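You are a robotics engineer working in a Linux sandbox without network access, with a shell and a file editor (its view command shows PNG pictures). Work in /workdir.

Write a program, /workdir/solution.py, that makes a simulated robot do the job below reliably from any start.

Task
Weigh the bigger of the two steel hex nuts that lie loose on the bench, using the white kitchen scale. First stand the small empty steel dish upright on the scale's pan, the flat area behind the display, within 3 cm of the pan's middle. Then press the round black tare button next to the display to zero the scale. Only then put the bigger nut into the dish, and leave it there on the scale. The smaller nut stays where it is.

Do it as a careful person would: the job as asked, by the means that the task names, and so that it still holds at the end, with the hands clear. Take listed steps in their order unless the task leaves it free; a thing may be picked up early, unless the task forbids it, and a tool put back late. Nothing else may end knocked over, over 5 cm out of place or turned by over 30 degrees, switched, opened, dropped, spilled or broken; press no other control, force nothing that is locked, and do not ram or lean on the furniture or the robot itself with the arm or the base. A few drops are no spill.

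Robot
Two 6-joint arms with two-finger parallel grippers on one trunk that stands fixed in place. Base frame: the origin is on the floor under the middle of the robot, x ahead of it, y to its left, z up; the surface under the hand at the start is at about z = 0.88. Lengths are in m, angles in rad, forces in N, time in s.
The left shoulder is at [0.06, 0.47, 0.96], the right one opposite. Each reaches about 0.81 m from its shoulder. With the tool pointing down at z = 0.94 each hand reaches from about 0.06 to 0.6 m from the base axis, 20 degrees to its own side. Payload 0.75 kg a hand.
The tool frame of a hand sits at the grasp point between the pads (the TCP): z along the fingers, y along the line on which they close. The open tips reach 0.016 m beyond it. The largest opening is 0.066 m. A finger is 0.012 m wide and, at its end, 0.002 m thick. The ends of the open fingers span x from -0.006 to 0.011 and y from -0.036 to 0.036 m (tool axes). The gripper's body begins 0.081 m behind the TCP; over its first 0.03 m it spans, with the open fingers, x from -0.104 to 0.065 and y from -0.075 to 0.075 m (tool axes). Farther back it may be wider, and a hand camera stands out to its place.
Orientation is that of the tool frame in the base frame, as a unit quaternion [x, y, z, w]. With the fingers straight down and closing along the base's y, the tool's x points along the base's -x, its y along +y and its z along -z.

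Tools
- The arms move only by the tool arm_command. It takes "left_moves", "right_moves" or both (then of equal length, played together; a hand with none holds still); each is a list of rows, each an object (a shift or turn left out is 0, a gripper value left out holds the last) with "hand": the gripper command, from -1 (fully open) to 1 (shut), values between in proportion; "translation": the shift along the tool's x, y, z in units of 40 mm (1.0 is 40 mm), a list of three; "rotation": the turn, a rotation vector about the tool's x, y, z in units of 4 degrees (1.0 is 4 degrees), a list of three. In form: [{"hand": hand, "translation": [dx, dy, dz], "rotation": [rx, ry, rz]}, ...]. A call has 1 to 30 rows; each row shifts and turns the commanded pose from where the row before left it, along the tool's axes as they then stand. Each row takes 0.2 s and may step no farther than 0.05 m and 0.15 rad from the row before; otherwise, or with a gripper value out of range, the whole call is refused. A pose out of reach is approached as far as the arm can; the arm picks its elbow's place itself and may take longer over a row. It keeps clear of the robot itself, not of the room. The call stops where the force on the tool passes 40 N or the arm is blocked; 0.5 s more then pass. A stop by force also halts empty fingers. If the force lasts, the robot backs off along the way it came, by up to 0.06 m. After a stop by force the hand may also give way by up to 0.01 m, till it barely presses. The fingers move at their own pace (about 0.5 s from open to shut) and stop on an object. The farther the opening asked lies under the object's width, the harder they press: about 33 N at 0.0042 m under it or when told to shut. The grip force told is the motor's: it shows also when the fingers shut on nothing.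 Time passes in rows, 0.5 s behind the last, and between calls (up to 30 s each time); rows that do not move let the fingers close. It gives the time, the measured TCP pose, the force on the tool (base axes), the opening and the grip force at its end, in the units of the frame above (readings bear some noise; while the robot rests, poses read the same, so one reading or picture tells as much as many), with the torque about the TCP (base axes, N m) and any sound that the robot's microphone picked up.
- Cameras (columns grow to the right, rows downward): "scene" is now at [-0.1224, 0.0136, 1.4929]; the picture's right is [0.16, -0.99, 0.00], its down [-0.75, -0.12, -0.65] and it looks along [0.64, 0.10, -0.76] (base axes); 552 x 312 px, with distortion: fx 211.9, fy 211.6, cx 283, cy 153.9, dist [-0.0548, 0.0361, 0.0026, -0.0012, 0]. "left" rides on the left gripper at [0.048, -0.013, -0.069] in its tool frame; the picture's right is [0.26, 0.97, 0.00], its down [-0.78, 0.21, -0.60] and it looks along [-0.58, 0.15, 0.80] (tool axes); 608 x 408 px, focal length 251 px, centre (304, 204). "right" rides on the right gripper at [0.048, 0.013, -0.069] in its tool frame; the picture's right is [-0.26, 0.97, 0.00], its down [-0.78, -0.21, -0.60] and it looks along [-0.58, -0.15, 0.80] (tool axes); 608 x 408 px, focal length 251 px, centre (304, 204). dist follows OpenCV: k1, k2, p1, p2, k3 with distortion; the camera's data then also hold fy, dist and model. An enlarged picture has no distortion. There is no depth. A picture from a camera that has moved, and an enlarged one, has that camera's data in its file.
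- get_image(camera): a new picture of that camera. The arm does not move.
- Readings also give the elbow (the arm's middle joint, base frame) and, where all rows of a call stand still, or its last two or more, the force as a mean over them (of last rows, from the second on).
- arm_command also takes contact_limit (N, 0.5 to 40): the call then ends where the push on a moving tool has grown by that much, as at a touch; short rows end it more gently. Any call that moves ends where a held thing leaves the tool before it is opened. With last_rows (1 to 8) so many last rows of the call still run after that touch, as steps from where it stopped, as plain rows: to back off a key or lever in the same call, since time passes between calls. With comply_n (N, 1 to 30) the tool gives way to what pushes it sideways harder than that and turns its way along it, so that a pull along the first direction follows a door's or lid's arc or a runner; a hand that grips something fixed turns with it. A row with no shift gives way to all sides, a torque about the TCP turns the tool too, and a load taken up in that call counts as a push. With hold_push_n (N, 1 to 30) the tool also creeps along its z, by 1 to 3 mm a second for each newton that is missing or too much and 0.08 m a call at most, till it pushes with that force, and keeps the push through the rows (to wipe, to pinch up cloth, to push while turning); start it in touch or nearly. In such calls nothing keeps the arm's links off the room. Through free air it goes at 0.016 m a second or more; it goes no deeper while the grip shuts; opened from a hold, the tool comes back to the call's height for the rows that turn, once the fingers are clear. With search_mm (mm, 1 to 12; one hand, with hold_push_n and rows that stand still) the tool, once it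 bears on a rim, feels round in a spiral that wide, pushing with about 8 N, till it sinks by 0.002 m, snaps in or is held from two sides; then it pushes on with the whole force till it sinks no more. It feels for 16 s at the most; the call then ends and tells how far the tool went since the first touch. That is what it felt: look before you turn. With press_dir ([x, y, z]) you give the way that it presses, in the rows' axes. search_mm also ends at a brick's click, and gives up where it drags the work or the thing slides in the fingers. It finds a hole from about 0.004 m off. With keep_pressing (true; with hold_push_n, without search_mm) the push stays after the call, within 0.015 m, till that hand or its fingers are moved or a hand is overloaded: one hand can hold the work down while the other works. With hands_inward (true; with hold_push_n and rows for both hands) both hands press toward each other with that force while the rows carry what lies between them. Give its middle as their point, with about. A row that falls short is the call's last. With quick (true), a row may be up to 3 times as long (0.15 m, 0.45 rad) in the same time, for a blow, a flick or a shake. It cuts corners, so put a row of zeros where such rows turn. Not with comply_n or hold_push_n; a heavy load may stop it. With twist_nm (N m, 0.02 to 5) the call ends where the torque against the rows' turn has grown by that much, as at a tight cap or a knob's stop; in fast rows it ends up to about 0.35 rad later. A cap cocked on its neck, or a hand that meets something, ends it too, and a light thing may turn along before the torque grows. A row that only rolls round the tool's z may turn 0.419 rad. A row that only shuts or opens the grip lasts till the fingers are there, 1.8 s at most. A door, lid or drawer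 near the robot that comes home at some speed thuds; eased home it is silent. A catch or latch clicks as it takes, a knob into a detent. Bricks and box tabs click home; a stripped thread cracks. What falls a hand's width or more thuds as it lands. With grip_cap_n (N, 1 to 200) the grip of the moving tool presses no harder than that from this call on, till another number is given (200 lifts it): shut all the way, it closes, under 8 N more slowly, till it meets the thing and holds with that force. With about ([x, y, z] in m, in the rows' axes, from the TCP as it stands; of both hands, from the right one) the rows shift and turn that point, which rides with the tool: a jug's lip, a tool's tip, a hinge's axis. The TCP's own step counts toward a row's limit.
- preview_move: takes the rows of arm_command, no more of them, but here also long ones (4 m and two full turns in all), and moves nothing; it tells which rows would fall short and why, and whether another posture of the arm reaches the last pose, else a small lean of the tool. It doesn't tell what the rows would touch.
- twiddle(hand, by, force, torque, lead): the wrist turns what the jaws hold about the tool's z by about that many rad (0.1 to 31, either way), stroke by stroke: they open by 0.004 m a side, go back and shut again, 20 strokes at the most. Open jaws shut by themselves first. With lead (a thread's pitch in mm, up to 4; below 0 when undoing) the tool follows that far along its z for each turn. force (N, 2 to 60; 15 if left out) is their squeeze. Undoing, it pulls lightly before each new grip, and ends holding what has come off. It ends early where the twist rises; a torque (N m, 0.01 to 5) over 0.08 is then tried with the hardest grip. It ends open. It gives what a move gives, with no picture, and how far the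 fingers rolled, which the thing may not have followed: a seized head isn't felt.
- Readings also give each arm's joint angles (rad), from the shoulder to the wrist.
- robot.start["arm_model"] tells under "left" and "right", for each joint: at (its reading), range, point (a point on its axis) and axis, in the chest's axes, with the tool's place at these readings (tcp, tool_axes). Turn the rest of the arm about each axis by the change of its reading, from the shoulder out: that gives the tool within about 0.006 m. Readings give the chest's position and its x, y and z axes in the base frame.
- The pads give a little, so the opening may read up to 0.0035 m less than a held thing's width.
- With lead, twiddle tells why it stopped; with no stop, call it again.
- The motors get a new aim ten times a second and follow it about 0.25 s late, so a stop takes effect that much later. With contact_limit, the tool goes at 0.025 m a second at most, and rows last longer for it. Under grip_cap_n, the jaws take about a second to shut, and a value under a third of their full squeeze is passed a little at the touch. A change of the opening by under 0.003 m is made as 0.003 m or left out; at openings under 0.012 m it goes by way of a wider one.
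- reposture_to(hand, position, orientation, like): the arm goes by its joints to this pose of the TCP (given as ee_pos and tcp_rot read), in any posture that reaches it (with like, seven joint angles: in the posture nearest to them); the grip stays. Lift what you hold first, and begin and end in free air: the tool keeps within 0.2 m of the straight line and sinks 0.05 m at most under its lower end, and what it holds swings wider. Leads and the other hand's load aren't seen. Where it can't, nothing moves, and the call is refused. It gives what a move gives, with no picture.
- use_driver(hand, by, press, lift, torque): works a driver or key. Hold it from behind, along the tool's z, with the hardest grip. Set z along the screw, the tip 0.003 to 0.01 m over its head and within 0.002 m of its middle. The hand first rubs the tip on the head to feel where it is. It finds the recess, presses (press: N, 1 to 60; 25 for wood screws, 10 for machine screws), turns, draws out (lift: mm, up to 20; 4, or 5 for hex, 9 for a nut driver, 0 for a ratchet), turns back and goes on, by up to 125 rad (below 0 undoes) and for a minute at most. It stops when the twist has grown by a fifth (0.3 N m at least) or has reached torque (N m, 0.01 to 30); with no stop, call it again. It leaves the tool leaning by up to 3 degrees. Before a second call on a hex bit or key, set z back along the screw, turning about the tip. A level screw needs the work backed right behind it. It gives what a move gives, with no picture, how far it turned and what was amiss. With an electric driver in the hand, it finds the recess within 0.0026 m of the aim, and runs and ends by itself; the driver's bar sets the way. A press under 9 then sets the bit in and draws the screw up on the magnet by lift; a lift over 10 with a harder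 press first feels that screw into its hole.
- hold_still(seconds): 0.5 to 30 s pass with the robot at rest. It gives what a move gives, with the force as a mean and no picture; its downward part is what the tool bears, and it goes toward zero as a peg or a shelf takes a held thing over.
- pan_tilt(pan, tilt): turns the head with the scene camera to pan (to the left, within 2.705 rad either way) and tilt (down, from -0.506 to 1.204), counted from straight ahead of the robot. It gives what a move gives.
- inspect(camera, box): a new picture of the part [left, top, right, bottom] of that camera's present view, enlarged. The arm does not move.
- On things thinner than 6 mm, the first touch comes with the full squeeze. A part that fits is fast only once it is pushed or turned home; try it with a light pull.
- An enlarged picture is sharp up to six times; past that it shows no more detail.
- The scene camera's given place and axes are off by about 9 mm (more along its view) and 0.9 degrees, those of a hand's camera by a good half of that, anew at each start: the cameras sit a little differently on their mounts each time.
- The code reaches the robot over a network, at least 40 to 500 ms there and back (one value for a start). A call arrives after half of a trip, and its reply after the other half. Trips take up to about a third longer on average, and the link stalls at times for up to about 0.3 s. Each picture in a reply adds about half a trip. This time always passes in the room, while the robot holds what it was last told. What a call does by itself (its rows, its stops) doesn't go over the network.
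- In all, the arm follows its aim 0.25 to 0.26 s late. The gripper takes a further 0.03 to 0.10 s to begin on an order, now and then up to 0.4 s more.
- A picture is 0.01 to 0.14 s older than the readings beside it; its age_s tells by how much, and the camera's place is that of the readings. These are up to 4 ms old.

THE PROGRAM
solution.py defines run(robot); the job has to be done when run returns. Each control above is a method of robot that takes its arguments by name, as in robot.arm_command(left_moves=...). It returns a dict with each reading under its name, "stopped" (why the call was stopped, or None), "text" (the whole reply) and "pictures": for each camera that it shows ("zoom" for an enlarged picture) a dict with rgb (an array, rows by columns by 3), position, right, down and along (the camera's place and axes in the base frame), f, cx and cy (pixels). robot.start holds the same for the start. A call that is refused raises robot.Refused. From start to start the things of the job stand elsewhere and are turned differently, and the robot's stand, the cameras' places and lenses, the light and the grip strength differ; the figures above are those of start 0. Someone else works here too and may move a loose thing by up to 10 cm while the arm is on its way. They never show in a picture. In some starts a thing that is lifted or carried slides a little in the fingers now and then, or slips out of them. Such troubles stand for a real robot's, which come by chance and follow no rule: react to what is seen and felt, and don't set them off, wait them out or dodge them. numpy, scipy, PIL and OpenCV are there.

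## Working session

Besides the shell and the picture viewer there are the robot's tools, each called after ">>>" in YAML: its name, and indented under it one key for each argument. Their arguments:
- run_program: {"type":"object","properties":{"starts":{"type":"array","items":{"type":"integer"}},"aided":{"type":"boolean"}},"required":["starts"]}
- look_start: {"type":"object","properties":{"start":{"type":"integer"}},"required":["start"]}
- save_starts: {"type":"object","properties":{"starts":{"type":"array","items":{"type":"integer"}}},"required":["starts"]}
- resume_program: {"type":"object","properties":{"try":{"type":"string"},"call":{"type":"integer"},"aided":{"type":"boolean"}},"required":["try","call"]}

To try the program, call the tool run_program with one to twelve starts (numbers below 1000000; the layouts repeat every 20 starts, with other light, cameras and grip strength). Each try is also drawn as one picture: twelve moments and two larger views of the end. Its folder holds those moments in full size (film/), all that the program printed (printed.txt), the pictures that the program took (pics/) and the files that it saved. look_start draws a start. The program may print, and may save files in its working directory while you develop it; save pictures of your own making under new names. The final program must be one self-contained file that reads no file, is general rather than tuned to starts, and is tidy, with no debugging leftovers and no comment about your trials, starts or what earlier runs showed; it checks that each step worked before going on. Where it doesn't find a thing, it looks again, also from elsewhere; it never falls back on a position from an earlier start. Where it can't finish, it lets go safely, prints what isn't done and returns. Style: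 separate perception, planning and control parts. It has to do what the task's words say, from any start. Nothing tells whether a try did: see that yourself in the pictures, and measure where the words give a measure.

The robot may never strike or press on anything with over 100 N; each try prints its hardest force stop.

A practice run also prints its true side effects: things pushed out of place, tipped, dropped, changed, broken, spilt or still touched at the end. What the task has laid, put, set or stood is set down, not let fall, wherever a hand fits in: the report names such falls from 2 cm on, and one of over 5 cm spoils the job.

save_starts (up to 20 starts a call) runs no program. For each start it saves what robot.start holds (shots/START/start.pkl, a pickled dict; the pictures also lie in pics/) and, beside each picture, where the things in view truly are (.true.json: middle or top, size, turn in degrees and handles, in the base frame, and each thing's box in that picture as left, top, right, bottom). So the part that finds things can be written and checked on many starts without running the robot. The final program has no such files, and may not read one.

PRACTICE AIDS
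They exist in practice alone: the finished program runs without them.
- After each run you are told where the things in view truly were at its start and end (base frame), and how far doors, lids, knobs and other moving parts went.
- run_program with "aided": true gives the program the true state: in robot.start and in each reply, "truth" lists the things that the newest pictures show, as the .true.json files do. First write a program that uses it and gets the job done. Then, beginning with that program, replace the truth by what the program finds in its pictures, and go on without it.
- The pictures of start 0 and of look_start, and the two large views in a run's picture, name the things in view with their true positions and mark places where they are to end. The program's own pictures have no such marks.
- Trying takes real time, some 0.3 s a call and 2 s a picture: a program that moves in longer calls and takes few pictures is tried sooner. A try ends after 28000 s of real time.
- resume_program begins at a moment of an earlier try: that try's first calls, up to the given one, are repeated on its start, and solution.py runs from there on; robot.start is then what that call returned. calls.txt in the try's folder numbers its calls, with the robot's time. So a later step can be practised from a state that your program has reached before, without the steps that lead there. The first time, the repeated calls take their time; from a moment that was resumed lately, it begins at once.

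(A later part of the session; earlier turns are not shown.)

```bash
cd /workdir/dev && cat p5_job.py wrap.py build.sh
```

```text
# ===================================================================================== the job

class Watch:
    """Finds the things: with the head first and, where that fails, with the hands from above."""
    AREA = Grid.around([0.39, 0.0], [0.24, 0.55], 0.001)
    TILES = [np.array([0.39, y, BENCH_Z]) for y in (0.03, 0.35, -0.32)]
    SCALE_VIEW = SCALE_HALF[0] + 0.025
    MOUNT_DOUBT = np.array([0.005, 0.005, 0.02] + [0.6 * DEG] * 3)

    def __init__(self, head, hands):
        self.head, self.hands = head, hands
        self.bench = None
        self.scale = None

    def _tiles(self):
        return [self.head.zoom(centre, 0.22) for centre in self.TILES]

    def _sight_scale(self):
        """Finds the scale; returns a close view of it and views of the whole bench."""
        for pan in (0.0, 0.35, -0.35):
            self.head.aim(pan)
            tiles = self._tiles()
            for rough in filter(None, (find_scale(tiles, self.AREA), self.scale)):
                view = self.head.zoom(rough.p, self.SCALE_VIEW)
                fitted = fit_scale(view, rough, self.MOUNT_DOUBT * (1e-3 if self.bench else 1))
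                if fitted:
                    self.scale, offset = fitted
                    self.head.mount = self.head.mount @ offset
                    return [replace(view, pose=view.pose @ offset) for view in [view] + tiles]
        raise Trouble("the scale is not to be seen")

    def _confirmed(self, shape, views, closer):
        for rough in likely_places(views, self.AREA, shape, self.scale):
            pose = refine(closer(rough.p), shape, rough, 0.001)
            if pose:
                return pose
        return None

    def _search_from_above(self, shape):
        for hand in self.hands:
            spots = [self.scale @ PAN + [-0.06, 0, 0]] + [
                np.array([x, 0.8 * hand.home.p[1], SCALE_Z]) for x in (0.36, 0.2)]
            for spot in spots:
                axes = turn(UP * hand.chain.bearing(spot) / 2) @ tool_axes(8 * DEG)
                hand.move(hand.within_reach(Pose(spot + 0.13 * UP, axes)), step=0.03)
                view = self.look(hand)
                pose = self._confirmed(shape, [view], lambda _: view)
                if pose:
                    hand.withdraw()
                    return pose
            hand.withdraw()
        raise Trouble(f"the {shape.name} is not to be seen")

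    def _closer(self, point):
        return self.head.zoom(point, 0.08)

    def check_scale(self, hidden):
        """Makes sure that the scale is still there; hidden are points on a thing in the way."""
        view = self.head.zoom(self.scale.p, self.SCALE_VIEW).without_dark().without(hidden)
        if not locate_on_scale(replace(view, doubt=variances(self.MOUNT_DOUBT / 4)), self.scale):
            raise Trouble("the scale is no longer where it was")

    def look(self, hand, *hidden):
        return hand.look(self.bench, self.scale, *hidden)

    def survey(self):
        views = self._sight_scale()
        first = not self.bench
        self.bench = BenchMap(views, self.AREA.up_to(self.scale.p[0] + SCALE_HALF[0], 0.0015))
        for hand in self.hands if first else ():
            self.look(hand)
        zero = read_display(views[0], self.scale)
        dish = self._confirmed(DISH, views, self._closer) or self._search_from_above(DISH)
        nut = (self._confirmed(BIG_NUT, views, self._closer)
               or find_near(self._closer(dish.p), NUT_ON_STEEL, dish_floor(dish), 0.02)
               or self._search_from_above(BIG_NUT))
        others = [pose for pose in likely_places(views, self.AREA, SMALL_NUT, self.scale)
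                  if flat_distance(pose.p, nut.p) > BIG_NUT.radius]
        return Layout(self.scale, zero, dish, nut, next(iter(others), None))


class Job:
    MOST_STEPS = 14
    PUSHES = (5, 10, 18, 28)

    def __init__(self, robot):
        link = Link(robot)
        self.hands = [Hand(link, side) for side in ("left", "right")]
        self.watch = Watch(Head(link), self.hands)
        self.presses = 0
        self.tared = False
        self.open_steps = ["dish on the pan", "tare", "nut in the dish"]

    def _plan(self, holds, sources, goals, opening, blocks):
        plans = [(plan_transfer(hand.effort, holds, sources, goals, opening, blocks), hand)
                 for hand in self.hands]
        plan, hand = min(plans, key=lambda pair: pair[0].cost)
        note('plan', hand.side, round(plan.cost, 2), 'yaws', round(yaw_of(plan.source) / DEG), round(yaw_of(plan.goal) / DEG), 'z', plan.grip.R[:, 2].round(2)) #DEV
        if plan.cost == math.inf:
            raise Trouble("neither arm reaches")
        return plan, hand

    def _take(self, hand, shape, plan, turns, opening, heights, *hidden):
        """Closes in on the thing, looking again at each height, and grips it."""
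        source = plan.source
        for height in heights:
            hand.move(hand.within_reach((source @ plan.grip).lifted(height)), opening=opening)
            seen = find_near(self.watch.look(hand, shape.hull(source), *hidden), shape, source, 0.02)
            if not seen or flat_distance(seen.p, source.p) > 0.015:
                raise Trouble(f"the {shape.name} is no longer where it was")
            source = nearest_turn(seen, source, turns)
            note('seen', source.p.round(4), round(yaw_of(source) / DEG, 1)) #DEV
        tool = source @ plan.grip
        hand.settle(tool.lifted(heights[-1] - 0.008), tool)
        if np.linalg.norm(hand.pose.p - tool.p) > 0.004:
            raise Trouble(f"the fingers did not get round the {shape.name}")
        hand.take()
        return source

    def _dish_grip(self, hand, grip):
        """The tool's pose in the dish's frame as the view shows it, for the dish may slide."""
        if hand.opening < EMPTY:
            raise Trouble("the dish is not in the fingers")
        view = self.watch.look(hand, DISH.hull(hand.pose @ grip.inverse()))
        dish = find_held_dish(view, hand.pose, hand.pose @ grip.inverse())
        note('held', dish and ((hand.pose @ grip.inverse()).change_to(dish) * np.repeat([1000, 1 / DEG], 3)).round(1)) #DEV
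        return dish.inverse() @ hand.pose if dish else grip

    def place_dish(self, layout):
        opening, clearance = 0.028, 0.018
        goals = spun(layout.scale @ upright(PAN + DISH_HEIGHT * UP), 24)
        plan, hand = self._plan(DISH_HOLDS, spun(layout.dish, 24), goals, opening, obstacles(layout, DISH))
        source = self._take(hand, DISH, plan, 24, opening, (0.09, 0.035))
        above = plan.goal.lifted(clearance)
        hand.carry(plan.grip, source.lifted(above.p[2] - source.p[2]))
        grip = self._dish_grip(hand, plan.grip)
        hand.carry(grip, above)
        grip = self._dish_grip(hand, grip)
        self.watch.check_scale(DISH.hull(hand.pose @ grip.inverse()))
        hand.carry(grip, plan.goal.lifted(0.003))
        note('expect', (plan.goal @ grip).p.round(4)) #DEV
        hand.set_down()

    def press_tare(self, layout):
        places = spun(layout.scale @ upright(BUTTON), 24)
        plan, hand = self._plan(BUTTON_HOLDS, places, places, 0.0, [Obstacle(layout.dish, np.zeros(2), DISH_RADIUS)])
        tool = plan.source @ plan.grip
        for height, opening in ((0.08, MAX_OPENING), (0.025, 0.0)):
            hand.move(hand.within_reach(tool.lifted(height)), opening=opening)
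            self.watch.look(hand, DISH.hull(layout.dish))
            if not hand.sees_scale:
                raise Trouble("the scale is no longer where it was")
        hand.settle(tool.lifted(0.015), tool.lifted(0.004))
        note('expect', tool.p.round(4)) #DEV
        hand.push_down(self.PUSHES[min(self.presses, len(self.PUSHES) - 1)])
        self.presses += 1

    def place_nut(self, layout):
        opening = BIG_WIDTH + 0.016
        floor = dish_floor(layout.dish).p
        plan, hand = self._plan(NUT_HOLDS, spun(layout.nut, 6), spun(upright(floor), 24), opening,
                                obstacles(layout, BIG_NUT))
        source = self._take(hand, BIG_NUT, plan, 6, opening, (0.08, 0.025), DISH.hull(layout.dish))
        self._check_nut(hand)
        low, high = 0.012, DISH_HEIGHT + 0.01
        away = (source.p - floor) * [1, 1, 0]
        gate = plan.goal.shifted(unit(away) * min(np.linalg.norm(away), 0.09))
        lifted = source.lifted(floor[2] + low - source.p[2])
        hand.carry(plan.grip, lifted, *detour(lifted, gate, layout.small_nut), gate.lifted(low))
        self._check_nut(hand)
        self._look_past_nut(hand, plan.grip, layout.dish)
        hand.carry(plan.grip, gate.lifted(high).shifted(-0.015 * unit(away)), plan.goal.lifted(high))
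        self._check_nut(hand)
        rim = find_near(self._look_past_nut(hand, plan.grip, layout.dish), DISH, layout.dish, 0.02)
        if not rim:
            raise Trouble("the dish is no longer where it was")
        fingers = (plan.goal @ plan.grip).R[:, 2]
        goal = plan.goal.shifted(rim.p - layout.dish.p + 0.02 * fingers * [1, 1, 0])
        hand.carry(plan.grip, goal.lifted(high - 0.004), goal.lifted(0.003))
        note('expect', (goal @ plan.grip).p.round(4)) #DEV
        hand.set_down()

    def _look_past_nut(self, hand, grip, dish):
        nut = BIG_NUT.hull(hand.pose @ grip.inverse())
        return self.watch.look(hand, nut, DISH.hull(dish)).without(nut)

    @staticmethod
    def _check_nut(hand):
        if not BIG_WIDTH - 0.005 < hand.opening < 2 * BIG_NUT.radius + 0.002:
            raise Trouble("the nut is not in the fingers")

    def step(self):
        """Looks at the bench and does the first step that is open; True if there is none."""
        layout = self.watch.survey()
        note('LAYOUT', 'scale', layout.scale.p.round(4), 'zero', layout.zero, 'dish', layout.dish.p.round(4), round(layout.dish_offset, 4), 'nut', layout.nut.p.round(4), 'small', layout.small_nut and layout.small_nut.p.round(3)) #DEV
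        if layout.dish_offset > (0.026 if self.tared else 0.02):
            if not (on_scale(layout.nut.p, layout.scale) or layout.nut_in_dish):
                self.presses, self.tared = 0, False
            self.open_steps = ["dish on the pan", "tare", "nut in the dish"]
            self.place_dish(layout)
            return False
        self.tared = self.tared or bool(self.presses and layout.zero)
        if not self.tared:
            self.open_steps = ["tare", "nut in the dish"]
            self.press_tare(layout)
        elif not layout.nut_in_dish:
            self.open_steps = ["nut in the dish"]
            self.place_nut(layout)
        else:
            self.open_steps = []
        return not self.open_steps

    def clear_hands(self):
        for hand in self.hands:
            for _ in range(3):
                try:
                    hand.withdraw()
                    break
                except Trouble as trouble:
                    print(f"While withdrawing: {trouble}.")

    def run(self):
        self.clear_hands()
        for _ in range(self.MOST_STEPS):
            try:
                if self.step():
                    print("Done: the bigger nut lies in the dish on the tared scale.")
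                    return
            except Trouble as trouble:
                print(f"Looking again: {trouble}.")
                note('TROUBLE', trouble) #DEV
            self.clear_hands()
        print("Not done:", ", ".join(self.open_steps))


def run(robot):
    Job(robot).run()

# ---- development wrapper
import pickle as _pickle, os as _os
_notes=[]; _rec=None
def note(*a,draw=None):
    n=len(_rec.log)-1 if _rec else 0
    t=_rec.last.get('time_s',0) if _rec else 0
    _notes.append(f'[{n} {t:.0f}s] '+' '.join(str(x) for x in a))
    if draw and _rec:
        _rec.log[-1][1].setdefault('draw',[]).append(draw[0].project(draw[1].points))
class _Rec:
    def __init__(s,r): s._r=r; s.start=r.start; s.Refused=r.Refused; s.log=[('start',r.start,r.start)]; s.last=r.start; s.tag=''
    def __getattr__(s,n):
        f=getattr(s._r,n)
        def g(**k):
            r=f(**k)
            if 'left_ee_pos' in r: s.last=r
            q={a:b for a,b in r.items()}; q['args']=k; q['call']=n
            s.log.append((s.tag or n,q,{a:b for a,b in s.last.items() if a not in('text','pictures','truth','arm_model')})); return r
        return g
_run=run
def run(robot):
    global _rec
    _rec=r=_Rec(robot); np.set_printoptions(suppress=True,precision=4,linewidth=200)
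    try: _run(r)
    finally:
        open('notes.txt','w').write('\n'.join(_notes)+'\n')
        for _,q,_l in r.log:
            for p in q.get('pictures',{}).values():
                if isinstance(p['rgb'],np.ndarray) and q is not robot.start: p['rgb']=cv2.imencode('.png',p['rgb'])[1].tobytes()
        _pickle.dump(r.log,open('log.pkl','wb'))
#!/bin/bash
cd /workdir/dev
if [ "$1" = final ]; then cat p0_head.py p1_see.py p2_things.py p3_plan.py p4_ctrl.py p5_job.py | grep -v '#DEV' > ../solution.py
else cat p0_head.py p1_see.py p2_things.py p3_plan.py p4_ctrl.py p5_job.py $1 wrap.py > ../solution.py; fi
python -c "import sys; sys.path.insert(0,'/workdir'); sys.dont_write_bytecode=True; import solution" && wc -l ../solution.py
```

>>> run_program:
  starts: [12,13,14,15,16,17,18,19,20,28]

```text
start 12: the program ran to its end; ended at 143 s after 84 calls; force stops 0; side effects: none; picture: runs/016_start12/film.png
truly, at the start (base frame, m): grit dish middle [0.361, -0.101, 0.898], turned 9.0 degrees; kitchen scale pan top [0.408, 0.11, 0.898], turned -90.0 degrees; kitchen scale tare button middle [0.304, 0.055, 0.899], slid to -0.0 (shut 0.0, open 0.002); m-sixteen hex nut middle [0.278, 0.225, 0.886], turned 83.0 degrees; kitchen scale middle [0.39, 0.11, 0.889], turned -90.0 degrees; m-ten hex nut middle [0.41, 0.36, 0.884], turned -90.0 degrees; right wire nail middle [0.56, 0.205, 0.926], slid to 0.0 (shut 0.0, open 0.016); left wire nail middle [0.56, 0.275, 0.926], slid to 0.0 (shut 0.0, open 0.016); nailed rail middle [0.56, 0.24, 0.897], turned -90.0 degrees; plywood feeder base middle [0.57, -0.16, 0.886], turned -87.0 degrees; right wood screw middle [0.56, 0.37, 0.925], slid to -0.0 (shut 0.0, open 0.018); mesh vent frame middle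 [0.595, 0.04, 0.889], turned -92.0 degrees; beech peg middle [0.64, 0.24, 0.926], slid to 0.0 (shut 0.0, open 0.014); pegged joint middle [0.64, 0.24, 0.9], turned -90.0 degrees; screwed cleat middle [0.56, 0.41, 0.897], turned -90.0 degrees; beech makers plaque middle [0.56, -0.32, 0.887], turned -93.0 degrees
truly, at the end (base frame, m): grit dish middle [0.413, 0.113, 0.916], turned 11.0 degrees; kitchen scale pan top [0.408, 0.11, 0.898], turned -90.0 degrees; kitchen scale tare button middle [0.304, 0.055, 0.899], slid to -0.0 (shut 0.0, open 0.002); m-sixteen hex nut middle [0.413, 0.112, 0.908], turned 137.0 degrees; rough ramp board middle [0.38, -0.57, 0.889], turned 0.0 degrees; beech makers plaque middle [0.56, -0.32, 0.887], turned -93.0 degrees; screwed cleat middle [0.56, 0.41, 0.897], turned -90.0 degrees; kitchen scale middle [0.39, 0.11, 0.889], turned -90.0 degrees; nailed rail middle [0.56, 0.24, 0.897], turned -90.0 degrees; plywood feeder base middle [0.57, -0.16, 0.886], turned -87.0 degrees; oak sample middle [0.61, -0.49, 0.892], turned 0.0 degrees; old batten middle [0.635, 0.41, 0.897], turned -90.0 degrees; pegged joint middle [0.64, 0.24, 0.9], turned -90.0 degrees; ash sample middle [0.61, -0.57, 0.892], turned 0.0 degrees
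truly, parts that move: kitchen scale tare button slides from 0 (shut) to 2 (open) mm: -0 at the start, -0 to 2 on the way, -0 at the end; right wire nail slides from 0 (shut) to 16 (open) mm: 0 at the start, 0 to 0 on the way, 0 at the end; left wire nail slides from 0 (shut) to 16 (open) mm: 0 at the start, 0 to 0 on the way, 0 at the end; right wood screw slides from 0 (shut) to 18 (open) mm: -0 at the start, -0 to -0 on the way, -0 at the end; beech peg slides from 0 (shut) to 14 (open) mm: 0 at the start, 0 to 0 on the way, 0 at the end; left wood screw slides from 0 (shut) to 18 (open) mm: -0 at the start, -0 to -0 on the way, -0 at the end; glue gun switch turns from 0 (shut) to 60 (open) degrees: -0 at the start, -0 to -0 on the way, -0 at the end; staple gun lever turns from 0 (shut) to 20 (open) degrees: -0 at the start, -0 to -0 on the way, -0 at the end
Looking again: the left arm was stopped (stopped in row 16 (left hand): the held thing left the tool; the commanded pose is now the measured one).
Done: the bigger nut lies in the dish on the tared scale.

start 13: the program ran to its end; ended at 115 s after 102 calls; force stops 0; side effects: none; picture: runs/016_start13/film.png
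truly, at the start (base frame, m): grit dish middle [0.388, -0.229, 0.898], turned -26.0 degrees; kitchen scale pan top [0.358, 0.06, 0.898], turned -90.0 degrees; kitchen scale tare button middle [0.254, 0.005, 0.899], slid to -0.0 (shut 0.0, open 0.002); m-sixteen hex nut middle [0.313, 0.368, 0.886], turned -125.0 degrees; kitchen scale middle [0.34, 0.06, 0.889], turned -90.0 degrees; right wire nail middle [0.51, 0.155, 0.926], slid to 0.0 (shut 0.0, open 0.016); left wire nail middle [0.51, 0.225, 0.926], slid to 0.0 (shut 0.0, open 0.016); m-ten hex nut middle [0.36, 0.31, 0.884], turned -90.0 degrees; nailed rail middle [0.51, 0.19, 0.897], turned -90.0 degrees; plywood feeder base middle [0.52, -0.21, 0.886], turned -87.0 degrees; mesh vent frame middle [0.545, -0.01, 0.889], turned -92.0 degrees; beech peg middle [0.59, 0.19, 0.926], slid to 0.0 (shut 0.0, open 0.014); right wood screw middle [0.51, 0.32, 0.925], slid to -0.0 (shut 0.0, open 0.018); pegged joint middle [0.59, 0.19, 0.9], turned -90.0 degrees; screwed cleat middle [0.51, 0.36, 0.897], turned -90.0 degrees; beech makers plaque middle [0.51, -0.37, 0.887], turned -93.0 degrees
truly, at the end (base frame, m): grit dish middle [0.357, 0.062, 0.916], turned -31.0 degrees; kitchen scale pan top [0.358, 0.06, 0.898], turned -90.0 degrees; kitchen scale tare button middle [0.254, 0.005, 0.899], slid to -0.0 (shut 0.0, open 0.002); m-sixteen hex nut middle [0.356, 0.061, 0.908], turned -106.0 degrees; m-ten hex nut middle [0.36, 0.31, 0.884], turned -90.0 degrees; screwed cleat middle [0.51, 0.36, 0.897], turned -90.0 degrees; beech makers plaque middle [0.51, -0.37, 0.887], turned -93.0 degrees; right wire nail middle [0.51, 0.155, 0.926], slid to 0.0 (shut 0.0, open 0.016); nailed rail middle [0.51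, 0.19, 0.897], turned -90.0 degrees; plywood feeder base middle [0.52, -0.21, 0.886], turned -87.0 degrees; old batten middle [0.585, 0.36, 0.897], turned -90.0 degrees; kitchen scale middle [0.34, 0.06, 0.889], turned -90.0 degrees; rough ramp board middle [0.33, -0.62, 0.889], turned 0.0 degrees; pegged joint middle [0.59, 0.19, 0.9], turned -90.0 degrees; rough spare door middle [0.535, 0.56, 0.886], turned -88.0 degrees; oak sample middle [0.56, -0.54, 0.892], turned 0.0 degrees
truly, parts that move: kitchen scale tare button slides from 0 (shut) to 2 (open) mm: -0 at the start, -0 to 2 on the way, -0 at the end; right wire nail slides from 0 (shut) to 16 (open) mm: 0 at the start, 0 to 0 on the way, 0 at the end; left wire nail slides from 0 (shut) to 16 (open) mm: 0 at the start, 0 to 0 on the way, 0 at the end; beech peg slides from 0 (shut) to 14 (open) mm: 0 at the start, 0 to 0 on the way, 0 at the end; right wood screw slides from 0 (shut) to 18 (open) mm: -0 at the start, -0 to -0 on the way, -0 at the end; left wood screw slides from 0 (shut) to 18 (open) mm: -0 at the start, -0 to -0 on the way, -0 at the end; glue gun switch turns from 0 (shut) to 60 (open) degrees: -0 at the start, -0 to -0 on the way, -0 at the end; glue gun trigger slides from 0 (shut) to 14 (open) mm: -0 at the start, -0 to -0 on the way, -0 at the end
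Looking again: the right arm was stopped (stopped in row 4 (right hand): the held thing left the tool; the commanded pose is now the measured one).
Looking again: the left arm was stopped (stopped in row 6 (left hand): the held thing left the tool; the commanded pose is now the measured one).
Done: the bigger nut lies in the dish on the tared scale.

start 14: the program ran to its end; ended at 84 s after 72 calls; force stops 0; side effects: none; picture: runs/016_start14/film.png
truly, at the start (base frame, m): grit dish middle [0.326, -0.17, 0.898], turned 115.0 degrees; kitchen scale pan top [0.408, 0.06, 0.898], turned -90.0 degrees; kitchen scale tare button middle [0.304, 0.005, 0.899], slid to -0.0 (shut 0.0, open 0.002); m-sixteen hex nut middle [0.29, 0.325, 0.886], turned -133.0 degrees; kitchen scale middle [0.39, 0.06, 0.889], turned -90.0 degrees; m-ten hex nut middle [0.41, 0.31, 0.884], turned -90.0 degrees; nailed rail middle [0.56, 0.19, 0.897], turned -90.0 degrees; plywood feeder base middle [0.57, -0.21, 0.886], turned -87.0 degrees; right wood screw middle [0.56, 0.32, 0.925], slid to -0.0 (shut 0.0, open 0.018); mesh vent frame middle [0.595, -0.01, 0.889], turned -92.0 degrees; beech peg middle [0.64, 0.19, 0.926], slid to 0.0 (shut 0.0, open 0.014); screwed cleat middle [0.56, 0.36, 0.897], turned -90.0 degrees; beech makers plaque middle [0.56, -0.37, 0.887], turned -93.0 degrees; left wood screw middle [0.56, 0.4, 0.925], slid to -0.0 (shut 0.0, open 0.018); pegged joint middle [0.64, 0.19, 0.9], turned -90.0 degrees
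truly, at the end (base frame, m): grit dish middle [0.41, 0.063, 0.916], turned 99.0 degrees; kitchen scale pan top [0.408, 0.06, 0.898], turned -90.0 degrees; kitchen scale tare button middle [0.304, 0.005, 0.899], slid to -0.0 (shut 0.0, open 0.002); m-sixteen hex nut middle [0.411, 0.06, 0.908], turned -151.0 degrees; m-ten hex nut middle [0.41, 0.31, 0.884], turned -90.0 degrees; left wire nail middle [0.56, 0.225, 0.926], slid to 0.0 (shut 0.0, open 0.016); screwed cleat middle [0.56, 0.36, 0.897], turned -90.0 degrees; beech makers plaque middle [0.56, -0.37, 0.887], turned -93.0 degrees; nailed rail middle [0.56, 0.19, 0.897], turned -90.0 degrees; plywood feeder base middle [0.57, -0.21, 0.886], turned -87.0 degrees; kitchen scale middle [0.39, 0.06, 0.889], turned -90.0 degrees; rough ramp board middle [0.38, -0.62, 0.889], turned 0.0 degrees; old batten middle [0.635, 0.36, 0.897], turned -90.0 degrees; pegged joint middle [0.64, 0.19, 0.9], turned -90.0 degrees; oak sample middle [0.61, -0.54, 0.892], turned 0.0 degrees; rough spare door middle [0.585, 0.56, 0.886], turned -88.0 degrees
truly, parts that move: kitchen scale tare button slides from 0 (shut) to 2 (open) mm: -0 at the start, -0 to 2 on the way, -0 at the end; right wood screw slides from 0 (shut) to 18 (open) mm: -0 at the start, -0 to -0 on the way, -0 at the end; beech peg slides from 0 (shut) to 14 (open) mm: 0 at the start, 0 to 0 on the way, 0 at the end; left wood screw slides from 0 (shut) to 18 (open) mm: -0 at the start, -0 to -0 on the way, -0 at the end; left wire nail slides from 0 (shut) to 16 (open) mm: 0 at the start, 0 to 0 on the way, 0 at the end; right wire nail slides from 0 (shut) to 16 (open) mm: 0 at the start, 0 to 0 on the way, 0 at the end; glue gun switch turns from 0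 (shut) to 60 (open) degrees: -0 at the start, -0 to -0 on the way, -0 at the end; top right bench drawer slides from 0 (shut) to 421 (open) mm: 0 at the start, 0 to 0 on the way, 0 at the end
Done: the bigger nut lies in the dish on the tared scale.

start 15: the program ran to its end; ended at 232 s after 186 calls; force stops 0; side effects: none; picture: runs/016_start15/film.png
truly, at the start (base frame, m): grit dish middle [0.427, -0.225, 0.898], turned 146.0 degrees; kitchen scale pan top [0.458, 0.01, 0.898], turned -90.0 degrees; kitchen scale tare button middle [0.354, -0.045, 0.899], slid to -0.0 (shut 0.0, open 0.002); m-sixteen hex nut middle [0.498, 0.254, 0.886], turned 178.0 degrees; kitchen scale middle [0.44, 0.01, 0.889], turned -90.0 degrees; m-ten hex nut middle [0.46, 0.26, 0.884], turned -90.0 degrees; right wire nail middle [0.61, 0.105, 0.926], slid to 0.0 (shut 0.0, open 0.016); left wire nail middle [0.61, 0.175, 0.926], slid to 0.0 (shut 0.0, open 0.016); nailed rail middle [0.61, 0.14, 0.897], turned -90.0 degrees; plywood feeder base middle [0.62, -0.26, 0.886], turned -87.0 degrees; right wood screw middle [0.61, 0.27, 0.925], slid to -0.0 (shut 0.0, open 0.018); mesh vent frame middle [0.645, -0.06, 0.889], turned -92.0 degrees; beech makers plaque middle [0.61, -0.42, 0.887], turned -93.0 degrees; beech peg middle [0.69, 0.14, 0.926], slid to 0.0 (shut 0.0, open 0.014); screwed cleat middle [0.61, 0.31, 0.897], turned -90.0 degrees
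truly, at the end (base frame, m): grit dish middle [0.459, 0.012, 0.916], turned 148.0 degrees; kitchen scale pan top [0.458, 0.01, 0.898], turned -90.0 degrees; kitchen scale tare button middle [0.354, -0.045, 0.899], slid to -0.0 (shut 0.0, open 0.002); m-sixteen hex nut middle [0.498, 0.254, 0.886], turned 178.0 degrees; m-ten hex nut middle [0.46, 0.26, 0.884], turned -90.0 degrees; right wood screw middle [0.61, 0.27, 0.925], slid to -0.0 (shut 0.0, open 0.018); screwed cleat middle [0.61, 0.31, 0.897], turned -90.0 degrees; beech makers plaque middle [0.61, -0.42, 0.887], turned -93.0 degrees; plywood feeder base middle [0.62, -0.26, 0.886], turned -87.0 degrees; nailed rail middle [0.61, 0.14, 0.897], turned -90.0 degrees; rough ramp board middle [0.43, -0.67, 0.889], turned 0.0 degrees; kitchen scale middle [0.44, 0.01, 0.889], turned -90.0 degrees; old batten middle [0.685, 0.31, 0.897], turned -90.0 degrees; rough spare door middle [0.635, 0.51, 0.886], turned -88.0 degrees
truly, parts that move: kitchen scale tare button slides from 0 (shut) to 2 (open) mm: -0 at the start, -0 to 2 on the way, -0 at the end; right wire nail slides from 0 (shut) to 16 (open) mm: 0 at the start, 0 to 0 on the way, 0 at the end; left wire nail slides from 0 (shut) to 16 (open) mm: 0 at the start, 0 to 0 on the way, 0 at the end; right wood screw slides from 0 (shut) to 18 (open) mm: -0 at the start, -0 to -0 on the way, -0 at the end; beech peg slides from 0 (shut) to 14 (open) mm: 0 at the start, 0 to 0 on the way, 0 at the end; left wood screw slides from 0 (shut) to 18 (open) mm: -0 at the start, -0 to -0 on the way, -0 at the end; glue gun switch turns from 0 (shut) to 60 (open) degrees: -0 at the start, -0 to -0 on the way, -0 at the end; top right bench drawer slides from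 0 (shut) to 421 (open) mm: 0 at the start, 0 to 0 on the way, 0 at the end
Looking again: the dish is no longer where it was.
Looking again: the bigger nut is no longer where it was.
Looking again: the bigger nut is no longer where it was.
Looking again: the bigger nut is no longer where it was.
Looking again: the bigger nut is no longer where it was.
Looking again: the bigger nut is no longer where it was.
Looking again: the bigger nut is no longer where it was.
Looking again: the bigger nut is no longer where it was.
Looking again: the bigger nut is no longer where it was.
Looking again: the bigger nut is no longer where it was.
Looking again: the bigger nut is no longer where it was.
Looking again: the bigger nut is no longer where it was.
Not done: nut in the dish

start 16: the program ran to its end; ended at 95 s after 81 calls; force stops 0; side effects: none; picture: runs/016_start16/film.png
truly, at the start (base frame, m): grit dish middle [0.358, -0.19, 0.898], turned -60.0 degrees; kitchen scale pan top [0.408, 0.11, 0.898], turned -90.0 degrees; kitchen scale tare button middle [0.304, 0.055, 0.899], slid to -0.0 (shut 0.0, open 0.002); m-sixteen hex nut middle [0.29, 0.327, 0.886], turned -79.0 degrees; kitchen scale middle [0.39, 0.11, 0.889], turned -90.0 degrees; right wire nail middle [0.56, 0.205, 0.926], slid to 0.0 (shut 0.0, open 0.016); m-ten hex nut middle [0.41, 0.36, 0.884], turned -90.0 degrees; nailed rail middle [0.56, 0.24, 0.897], turned -90.0 degrees; plywood feeder base middle [0.57, -0.16, 0.886], turned -87.0 degrees; beech peg middle [0.64, 0.24, 0.926], slid to 0.0 (shut 0.0, open 0.014); mesh vent frame middle [0.595, 0.04, 0.889], turned -92.0 degrees; pegged joint middle [0.64, 0.24, 0.9], turned -90.0 degrees; screwed cleat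 middle [0.56, 0.41, 0.897], turned -90.0 degrees; beech makers plaque middle [0.56, -0.32, 0.887], turned -93.0 degrees
truly, at the end (base frame, m): grit dish middle [0.405, 0.115, 0.916], turned -33.0 degrees; kitchen scale pan top [0.408, 0.11, 0.898], turned -90.0 degrees; kitchen scale tare button middle [0.304, 0.055, 0.899], slid to -0.0 (shut 0.0, open 0.002); m-sixteen hex nut middle [0.404, 0.116, 0.908], turned -91.0 degrees; m-ten hex nut middle [0.41, 0.36, 0.884], turned -90.0 degrees; left wire nail middle [0.56, 0.275, 0.926], slid to 0.0 (shut 0.0, open 0.016); rough ramp board middle [0.38, -0.57, 0.889], turned 0.0 degrees; beech makers plaque middle [0.56, -0.32, 0.887], turned -93.0 degrees; screwed cleat middle [0.56, 0.41, 0.897], turned -90.0 degrees; kitchen scale middle [0.39, 0.11, 0.889], turned -90.0 degrees; nailed rail middle [0.56, 0.24, 0.897], turned -90.0 degrees; plywood feeder base middle [0.57, -0.16, 0.886], turned -87.0 degrees; oak sample middle [0.61, -0.49, 0.892], turned 0.0 degrees; old batten middle [0.635, 0.41, 0.897], turned -90.0 degrees; pegged joint middle [0.64, 0.24, 0.9], turned -90.0 degrees; ash sample middle [0.61, -0.57, 0.892], turned 0.0 degrees
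truly, parts that move: kitchen scale tare button slides from 0 (shut) to 2 (open) mm: -0 at the start, -0 to 2 on the way, -0 at the end; right wire nail slides from 0 (shut) to 16 (open) mm: 0 at the start, 0 to 0 on the way, 0 at the end; beech peg slides from 0 (shut) to 14 (open) mm: 0 at the start, 0 to 0 on the way, 0 at the end; right wood screw slides from 0 (shut) to 18 (open) mm: -0 at the start, -0 to -0 on the way, -0 at the end; left wood screw slides from 0 (shut) to 18 (open) mm: -0 at the start, -0 to -0 on the way, -0 at the end; left wire nail slides from 0 (shut) to 16 (open) mm: 0 at the start, 0 to 0 on the way, 0 at the end; glue gun switch turns from 0 (shut) to 60 (open) degrees: -0 at the start, -0 to -0 on the way, -0 at the end; top right bench drawer slides from 0 (shut) to 421 (open) mm: 0 at the start, 0 to 0 on the way, 0 at the end
Looking again: the dish is no longer where it was.
Done: the bigger nut lies in the dish on the tared scale.

start 17: the program ran to its end; ended at 84 s after 69 calls; force stops 0; side effects: none; picture: runs/016_start17/film.png
truly, at the start (base frame, m): grit dish middle [0.301, -0.168, 0.898], turned -177.0 degrees; kitchen scale pan top [0.408, 0.11, 0.898], turned -90.0 degrees; kitchen scale tare button middle [0.304, 0.055, 0.899], slid to -0.0 (shut 0.0, open 0.002); m-sixteen hex nut middle [0.464, 0.395, 0.886], turned 108.0 degrees; kitchen scale middle [0.39, 0.11, 0.889], turned -90.0 degrees; right wire nail middle [0.56, 0.205, 0.926], slid to 0.0 (shut 0.0, open 0.016); m-ten hex nut middle [0.41, 0.36, 0.884], turned -90.0 degrees; left wire nail middle [0.56, 0.275, 0.926], slid to 0.0 (shut 0.0, open 0.016); nailed rail middle [0.56, 0.24, 0.897], turned -90.0 degrees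; mesh vent frame middle [0.595, 0.04, 0.889], turned -92.0 degrees; beech peg middle [0.64, 0.24, 0.926], slid to 0.0 (shut 0.0, open 0.014); plywood feeder base middle [0.57, -0.16, 0.886], turned -87.0 degrees; pegged joint middle [0.64, 0.24, 0.9], turned -90.0 degrees; screwed cleat middle [0.56, 0.41, 0.897], turned -90.0 degrees; beech makers plaque middle [0.56, -0.32, 0.887], turned -93.0 degrees
truly, at the end (base frame, m): grit dish middle [0.408, 0.107, 0.916], turned -135.0 degrees; kitchen scale pan top [0.408, 0.11, 0.898], turned -90.0 degrees; kitchen scale tare button middle [0.304, 0.055, 0.899], slid to -0.0 (shut 0.0, open 0.002); m-sixteen hex nut middle [0.406, 0.104, 0.908], turned 90.0 degrees; m-ten hex nut middle [0.41, 0.36, 0.884], turned -90.0 degrees; left wire nail middle [0.56, 0.275, 0.926], slid to 0.0 (shut 0.0, open 0.016); screwed cleat middle [0.56, 0.41, 0.897], turned -90.0 degrees; beech makers plaque middle [0.56, -0.32, 0.887], turned -93.0 degrees; nailed rail middle [0.56, 0.24, 0.897], turned -90.0 degrees; rough ramp board middle [0.38, -0.57, 0.889], turned 0.0 degrees; kitchen scale middle [0.39, 0.11, 0.889], turned -90.0 degrees; old batten middle [0.635, 0.41, 0.897], turned -90.0 degrees; plywood feeder base middle [0.57, -0.16, 0.886], turned -87.0 degrees; pegged joint middle [0.64, 0.24, 0.9], turned -90.0 degrees; oak sample middle [0.61, -0.49, 0.892], turned 0.0 degrees; ash sample middle [0.61, -0.57, 0.892], turned 0.0 degrees
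truly, parts that move: kitchen scale tare button slides from 0 (shut) to 2 (open) mm: -0 at the start, -0 to 2 on the way, -0 at the end; right wire nail slides from 0 (shut) to 16 (open) mm: 0 at the start, 0 to 0 on the way, 0 at the end; left wire nail slides from 0 (shut) to 16 (open) mm: 0 at the start, 0 to 0 on the way, 0 at the end; beech peg slides from 0 (shut) to 14 (open) mm: 0 at the start, 0 to 0 on the way, 0 at the end; right wood screw slides from 0 (shut) to 18 (open) mm: -0 at the start, -0 to -0 on the way, -0 at the end; left wood screw slides from 0 (shut) to 18 (open) mm: -0 at the start, -0 to -0 on the way, -0 at the end; top right bench drawer slides from 0 (shut) to 421 (open) mm: 0 at the start, 0 to 0 on the way, 0 at the end; middle right bench drawer slides from 0 (shut) to 421 (open) mm: 0 at the start, 0 to 0 on the way, 0 at the end
Done: the bigger nut lies in the dish on the tared scale.

start 18: the program ran to its end; ended at 108 s after 84 calls; force stops 0; side effects: none; picture: runs/016_start18/film.png
truly, at the start (base frame, m): grit dish middle [0.314, -0.214, 0.898], turned 59.0 degrees; kitchen scale pan top [0.408, 0.06, 0.898], turned -90.0 degrees; kitchen scale tare button middle [0.304, 0.005, 0.899], slid to -0.0 (shut 0.0, open 0.002); m-sixteen hex nut middle [0.326, 0.335, 0.886], turned 142.0 degrees; kitchen scale middle [0.39, 0.06, 0.889], turned -90.0 degrees; m-ten hex nut middle [0.41, 0.31, 0.884], turned -90.0 degrees; right wire nail middle [0.56, 0.155, 0.926], slid to 0.0 (shut 0.0, open 0.016); nailed rail middle [0.56, 0.19, 0.897], turned -90.0 degrees; plywood feeder base middle [0.57, -0.21, 0.886], turned -87.0 degrees; right wood screw middle [0.56, 0.32, 0.925], slid to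 -0.0 (shut 0.0, open 0.018); mesh vent frame middle [0.595, -0.01, 0.889], turned -92.0 degrees; beech peg middle [0.64, 0.19, 0.926], slid to 0.0 (shut 0.0, open 0.014); beech makers plaque middle [0.56, -0.37, 0.887], turned -93.0 degrees; screwed cleat middle [0.56, 0.36, 0.897], turned -90.0 degrees; pegged joint middle [0.64, 0.19, 0.9], turned -90.0 degrees
truly, at the end (base frame, m): grit dish middle [0.408, 0.063, 0.916], turned 54.0 degrees; kitchen scale pan top [0.408, 0.06, 0.898], turned -90.0 degrees; m-sixteen hex nut middle [0.409, 0.06, 0.908], turned 135.0 degrees; screwed cleat middle [0.56, 0.36, 0.897], turned -90.0 degrees; beech makers plaque middle [0.56, -0.37, 0.887], turned -93.0 degrees; right wire nail middle [0.56, 0.155, 0.926], slid to 0.0 (shut 0.0, open 0.016); nailed rail middle [0.56, 0.19, 0.897], turned -90.0 degrees; plywood feeder base middle [0.57, -0.21, 0.886], turned -87.0 degrees; kitchen scale middle [0.39, 0.06, 0.889], turned -90.0 degrees; rough ramp board middle [0.38, -0.62, 0.889], turned 0.0 degrees; old batten middle [0.635, 0.36, 0.897], turned -90.0 degrees; beech peg middle [0.64, 0.19, 0.926], slid to 0.0 (shut 0.0, open 0.014); rough spare door middle [0.585, 0.56, 0.886], turned -88.0 degrees; pegged joint middle [0.64, 0.19, 0.9], turned -90.0 degrees; oak sample middle [0.61, -0.54, 0.892], turned 0.0 degrees; glue gun switch middle [0.704, -0.26, 0.921], turned to -0.0 degrees (shut 0.0, open 60.0)
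truly, parts that move: kitchen scale tare button slides from 0 (shut) to 2 (open) mm: -0 at the start, -0 to 2 on the way, -0 at the end; right wire nail slides from 0 (shut) to 16 (open) mm: 0 at the start, 0 to 0 on the way, 0 at the end; right wood screw slides from 0 (shut) to 18 (open) mm: -0 at the start, -0 to -0 on the way, -0 at the end; beech peg slides from 0 (shut) to 14 (open) mm: 0 at the start, 0 to 0 on the way, 0 at the end; left wood screw slides from 0 (shut) to 18 (open) mm: -0 at the start, -0 to -0 on the way, -0 at the end; left wire nail slides from 0 (shut) to 16 (open) mm: 0 at the start, 0 to 0 on the way, 0 at the end; top right bench drawer slides from 0 (shut) to 421 (open) mm: 0 at the start, 0 to 0 on the way, 0 at the end; glue gun switch turns from 0 (shut) to 60 (open) degrees: -0 at the start, -0 to -0 on the way, -0 at the end
Looking again: the right arm was stopped (stopped in row 4 (right hand): the held thing left the tool; the commanded pose is now the measured one).
Done: the bigger nut lies in the dish on the tared scale.

start 19: the program ran to its end; ended at 78 s after 69 calls; force stops 0; side effects: none; picture: runs/016_start19/film.png
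truly, at the start (base frame, m): grit dish middle [0.447, -0.217, 0.898], turned 120.0 degrees; kitchen scale pan top [0.408, 0.06, 0.898], turned -90.0 degrees; kitchen scale tare button middle [0.304, 0.005, 0.899], slid to -0.0 (shut 0.0, open 0.002); m-sixteen hex nut middle [0.307, 0.238, 0.886], turned -31.0 degrees; kitchen scale middle [0.39, 0.06, 0.889], turned -90.0 degrees; m-ten hex nut middle [0.41, 0.31, 0.884], turned -90.0 degrees; right wire nail middle [0.56, 0.155, 0.926], slid to 0.0 (shut 0.0, open 0.016); left wire nail middle [0.56, 0.225, 0.926], slid to 0.0 (shut 0.0, open 0.016); nailed rail middle [0.56, 0.19, 0.897], turned -90.0 degrees; mesh vent frame middle [0.595, -0.01, 0.889], turned -92.0 degrees; plywood feeder base middle [0.57, -0.21, 0.886], turned -87.0 degrees; right wood screw middle [0.56, 0.32, 0.925], slid to -0.0 (shut 0.0, open 0.018); beech peg middle [0.64, 0.19, 0.926], slid to 0.0 (shut 0.0, open 0.014); pegged joint middle [0.64, 0.19, 0.9], turned -90.0 degrees; screwed cleat middle [0.56, 0.36, 0.897], turned -90.0 degrees
truly, at the end (base frame, m): grit dish middle [0.406, 0.062, 0.916], turned 105.0 degrees; kitchen scale pan top [0.408, 0.06, 0.898], turned -90.0 degrees; kitchen scale tare button middle [0.304, 0.005, 0.899], slid to -0.0 (shut 0.0, open 0.002); m-sixteen hex nut middle [0.409, 0.056, 0.908], turned -45.0 degrees; m-ten hex nut middle [0.41, 0.31, 0.884], turned -90.0 degrees; screwed cleat middle [0.56, 0.36, 0.897], turned -90.0 degrees; beech makers plaque middle [0.56, -0.37, 0.887], turned -93.0 degrees; right wire nail middle [0.56, 0.155, 0.926], slid to 0.0 (shut 0.0, open 0.016); nailed rail middle [0.56, 0.19, 0.897], turned -90.0 degrees; kitchen scale middle [0.39, 0.06,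 0.889], turned -90.0 degrees; rough ramp board middle [0.38, -0.62, 0.889], turned 0.0 degrees; plywood feeder base middle [0.57, -0.21, 0.886], turned -87.0 degrees; old batten middle [0.635, 0.36, 0.897], turned -90.0 degrees; beech peg middle [0.64, 0.19, 0.926], slid to 0.0 (shut 0.0, open 0.014); pegged joint middle [0.64, 0.19, 0.9], turned -90.0 degrees; oak sample middle [0.61, -0.54, 0.892], turned 0.0 degrees
truly, parts that move: kitchen scale tare button slides from 0 (shut) to 2 (open) mm: -0 at the start, -0 to 2 on the way, -0 at the end; right wire nail slides from 0 (shut) to 16 (open) mm: 0 at the start, 0 to 0 on the way, 0 at the end; left wire nail slides from 0 (shut) to 16 (open) mm: 0 at the start, 0 to 0 on the way, 0 at the end; right wood screw slides from 0 (shut) to 18 (open) mm: -0 at the start, -0 to -0 on the way, -0 at the end; beech peg slides from 0 (shut) to 14 (open) mm: 0 at the start, 0 to 0 on the way, 0 at the end; left wood screw slides from 0 (shut) to 18 (open) mm: -0 at the start, -0 to -0 on the way, -0 at the end; glue gun switch turns from 0 (shut) to 60 (open) degrees: -0 at the start, -0 to -0 on the way, -0 at the end; glue gun trigger slides from 0 (shut) to 14 (open) mm: -0 at the start, -0 to -0 on the way, -0 at the end
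Done: the bigger nut lies in the dish on the tared scale.

start 20: the program ran to its end; ended at 84 s after 71 calls; force stops 0; side effects: none; picture: runs/016_start20/film.png
truly, at the start (base frame, m): grit dish middle [0.406, -0.219, 0.898], turned 94.0 degrees; kitchen scale pan top [0.408, 0.01, 0.898], turned -90.0 degrees; kitchen scale tare button middle [0.304, -0.045, 0.899], slid to -0.0 (shut 0.0, open 0.002); m-sixteen hex nut middle [0.437, 0.3, 0.886], turned -4.0 degrees; kitchen scale middle [0.39, 0.01, 0.889], turned -90.0 degrees; m-ten hex nut middle [0.41, 0.26, 0.884], turned -90.0 degrees; right wire nail middle [0.56, 0.105, 0.926], slid to 0.0 (shut 0.0, open 0.016); left wire nail middle [0.56, 0.175, 0.926], slid to 0.0 (shut 0.0, open 0.016); nailed rail middle [0.56, 0.14, 0.897], turned -90.0 degrees; right wood screw middle [0.56, 0.27, 0.925], slid to -0.0 (shut 0.0, open 0.018); mesh vent frame middle [0.595, -0.06, 0.889], turned -92.0 degrees; beech peg middle [0.64, 0.14, 0.926], slid to 0.0 (shut 0.0, open 0.014); pegged joint middle [0.64, 0.14, 0.9], turned -90.0 degrees; plywood feeder base middle [0.57, -0.26, 0.886], turned -87.0 degrees; screwed cleat middle [0.56, 0.31, 0.897], turned -90.0 degrees
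truly, at the end (base frame, m): grit dish middle [0.405, 0.011, 0.916], turned 81.0 degrees; kitchen scale pan top [0.408, 0.01, 0.898], turned -90.0 degrees; kitchen scale tare button middle [0.304, -0.045, 0.899], slid to -0.0 (shut 0.0, open 0.002); m-sixteen hex nut middle [0.407, 0.005, 0.908], turned 0.0 degrees; m-ten hex nut middle [0.41, 0.26, 0.884], turned -90.0 degrees; screwed cleat middle [0.56, 0.31, 0.897], turned -90.0 degrees; beech makers plaque middle [0.56, -0.42, 0.887], turned -93.0 degrees; plywood feeder base middle [0.57, -0.26, 0.886], turned -87.0 degrees; old batten middle [0.635, 0.31, 0.897], turned -90.0 degrees; rough spare door middle [0.585, 0.51, 0.886], turned -88.0 degrees; nailed rail middle [0.56, 0.14, 0.897], turned -90.0 degrees; rough ramp board middle [0.38, -0.67, 0.889], turned 0.0 degrees; kitchen scale middle [0.39, 0.01, 0.889], turned -90.0 degrees; glue gun switch middle [0.704, -0.31, 0.921], turned to -0.0 degrees (shut 0.0, open 60.0)
truly, parts that move: kitchen scale tare button slides from 0 (shut) to 2 (open) mm: -0 at the start, -0 to 2 on the way, -0 at the end; right wire nail slides from 0 (shut) to 16 (open) mm: 0 at the start, 0 to 0 on the way, 0 at the end; left wire nail slides from 0 (shut) to 16 (open) mm: 0 at the start, 0 to 0 on the way, 0 at the end; right wood screw slides from 0 (shut) to 18 (open) mm: -0 at the start, -0 to -0 on the way, -0 at the end; beech peg slides from 0 (shut) to 14 (open) mm: 0 at the start, 0 to 0 on the way, 0 at the end; left wood screw slides from 0 (shut) to 18 (open) mm: -0 at the start, -0 to -0 on the way, -0 at the end; glue gun switch turns from 0 (shut) to 60 (open) degrees: -0 at the start, -0 to -0 on the way, -0 at the end; glue gun trigger slides from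 0 (shut) to 14 (open) mm: -0 at the start, -0 to -0 on the way, -0 at the end
Done: the bigger nut lies in the dish on the tared scale.

start 28: the program ran to its end; ended at 103 s after 69 calls; force stops 0; side effects: none; picture: runs/016_start28/film.png
truly, at the start (base frame, m): grit dish middle [0.393, -0.181, 0.898], turned -104.0 degrees; kitchen scale pan top [0.358, 0.01, 0.898], turned -90.0 degrees; kitchen scale tare button middle [0.254, -0.045, 0.899], slid to -0.0 (shut 0.0, open 0.002); m-sixteen hex nut middle [0.234, 0.192, 0.886], turned -135.0 degrees; kitchen scale middle [0.34, 0.01, 0.889], turned -90.0 degrees; right wire nail middle [0.51, 0.105, 0.926], slid to 0.0 (shut 0.0, open 0.016); m-ten hex nut middle [0.36, 0.26, 0.884], turned -90.0 degrees; plywood feeder base middle [0.52, -0.26, 0.886], turned -87.0 degrees; left wire nail middle [0.51, 0.175, 0.926], slid to 0.0 (shut 0.0, open 0.016); nailed rail middle [0.51, 0.14, 0.897], turned -90.0 degrees; mesh vent frame middle [0.545, -0.06, 0.889], turned -92.0 degrees; right wood screw middle [0.51, 0.27, 0.925], slid to -0.0 (shut 0.0, open 0.018); beech peg middle [0.59, 0.14, 0.926], slid to 0.0 (shut 0.0, open 0.014); beech makers plaque middle [0.51, -0.42, 0.887], turned -93.0 degrees; pegged joint middle [0.59, 0.14, 0.9], turned -90.0 degrees; screwed cleat middle [0.51, 0.31, 0.897], turned -90.0 degrees
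truly, at the end (base frame, m): grit dish middle [0.362, 0.01, 0.916], turned -103.0 degrees; kitchen scale pan top [0.358, 0.01, 0.898], turned -90.0 degrees; kitchen scale tare button middle [0.254, -0.045, 0.899], slid to -0.0 (shut 0.0, open 0.002); m-sixteen hex nut middle [0.365, 0.003, 0.908], turned -120.0 degrees; m-ten hex nut middle [0.36, 0.26, 0.884], turned -90.0 degrees; screwed cleat middle [0.51, 0.31, 0.897], turned -90.0 degrees; beech makers plaque middle [0.51, -0.42, 0.887], turned -93.0 degrees; plywood feeder base middle [0.52, -0.26, 0.886], turned -87.0 degrees; old batten middle [0.585, 0.31, 0.897], turned -90.0 degrees; rough spare door middle [0.535, 0.51, 0.886], turned -88.0 degrees; nailed rail middle [0.51, 0.14, 0.897], turned -90.0 degrees; glue gun switch middle [0.654, -0.31, 0.921], turned to -0.0 degrees (shut 0.0, open 60.0); pegged joint middle [0.59, 0.14, 0.9], turned -90.0 degrees; rough ramp board middle [0.33, -0.67, 0.889], turned 0.0 degrees; oak sample middle [0.56, -0.59, 0.892], turned 0.0 degrees; glue gun middle [0.702, -0.295, 0.897], turned 90.0 degrees
truly, parts that move: kitchen scale tare button slides from 0 (shut) to 2 (open) mm: -0 at the start, -0 to 2 on the way, -0 at the end; right wire nail slides from 0 (shut) to 16 (open) mm: 0 at the start, 0 to 0 on the way, 0 at the end; left wire nail slides from 0 (shut) to 16 (open) mm: 0 at the start, 0 to 0 on the way, 0 at the end; right wood screw slides from 0 (shut) to 18 (open) mm: -0 at the start, -0 to -0 on the way, -0 at the end; beech peg slides from 0 (shut) to 14 (open) mm: 0 at the start, 0 to 0 on the way, 0 at the end; glue gun switch turns from 0 (shut) to 60 (open) degrees: -0 at the start, -0 to -0 on the way, -0 at the end; left wood screw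 slides from 0 (shut) to 18 (open) mm: -0 at the start, -0 to -0 on the way, -0 at the end; glue gun trigger slides from 0 (shut) to 14 (open) mm: -0 at the start, -0 to -0 on the way, -0 at the end
Done: the bigger nut lies in the dish on the tared scale.
```

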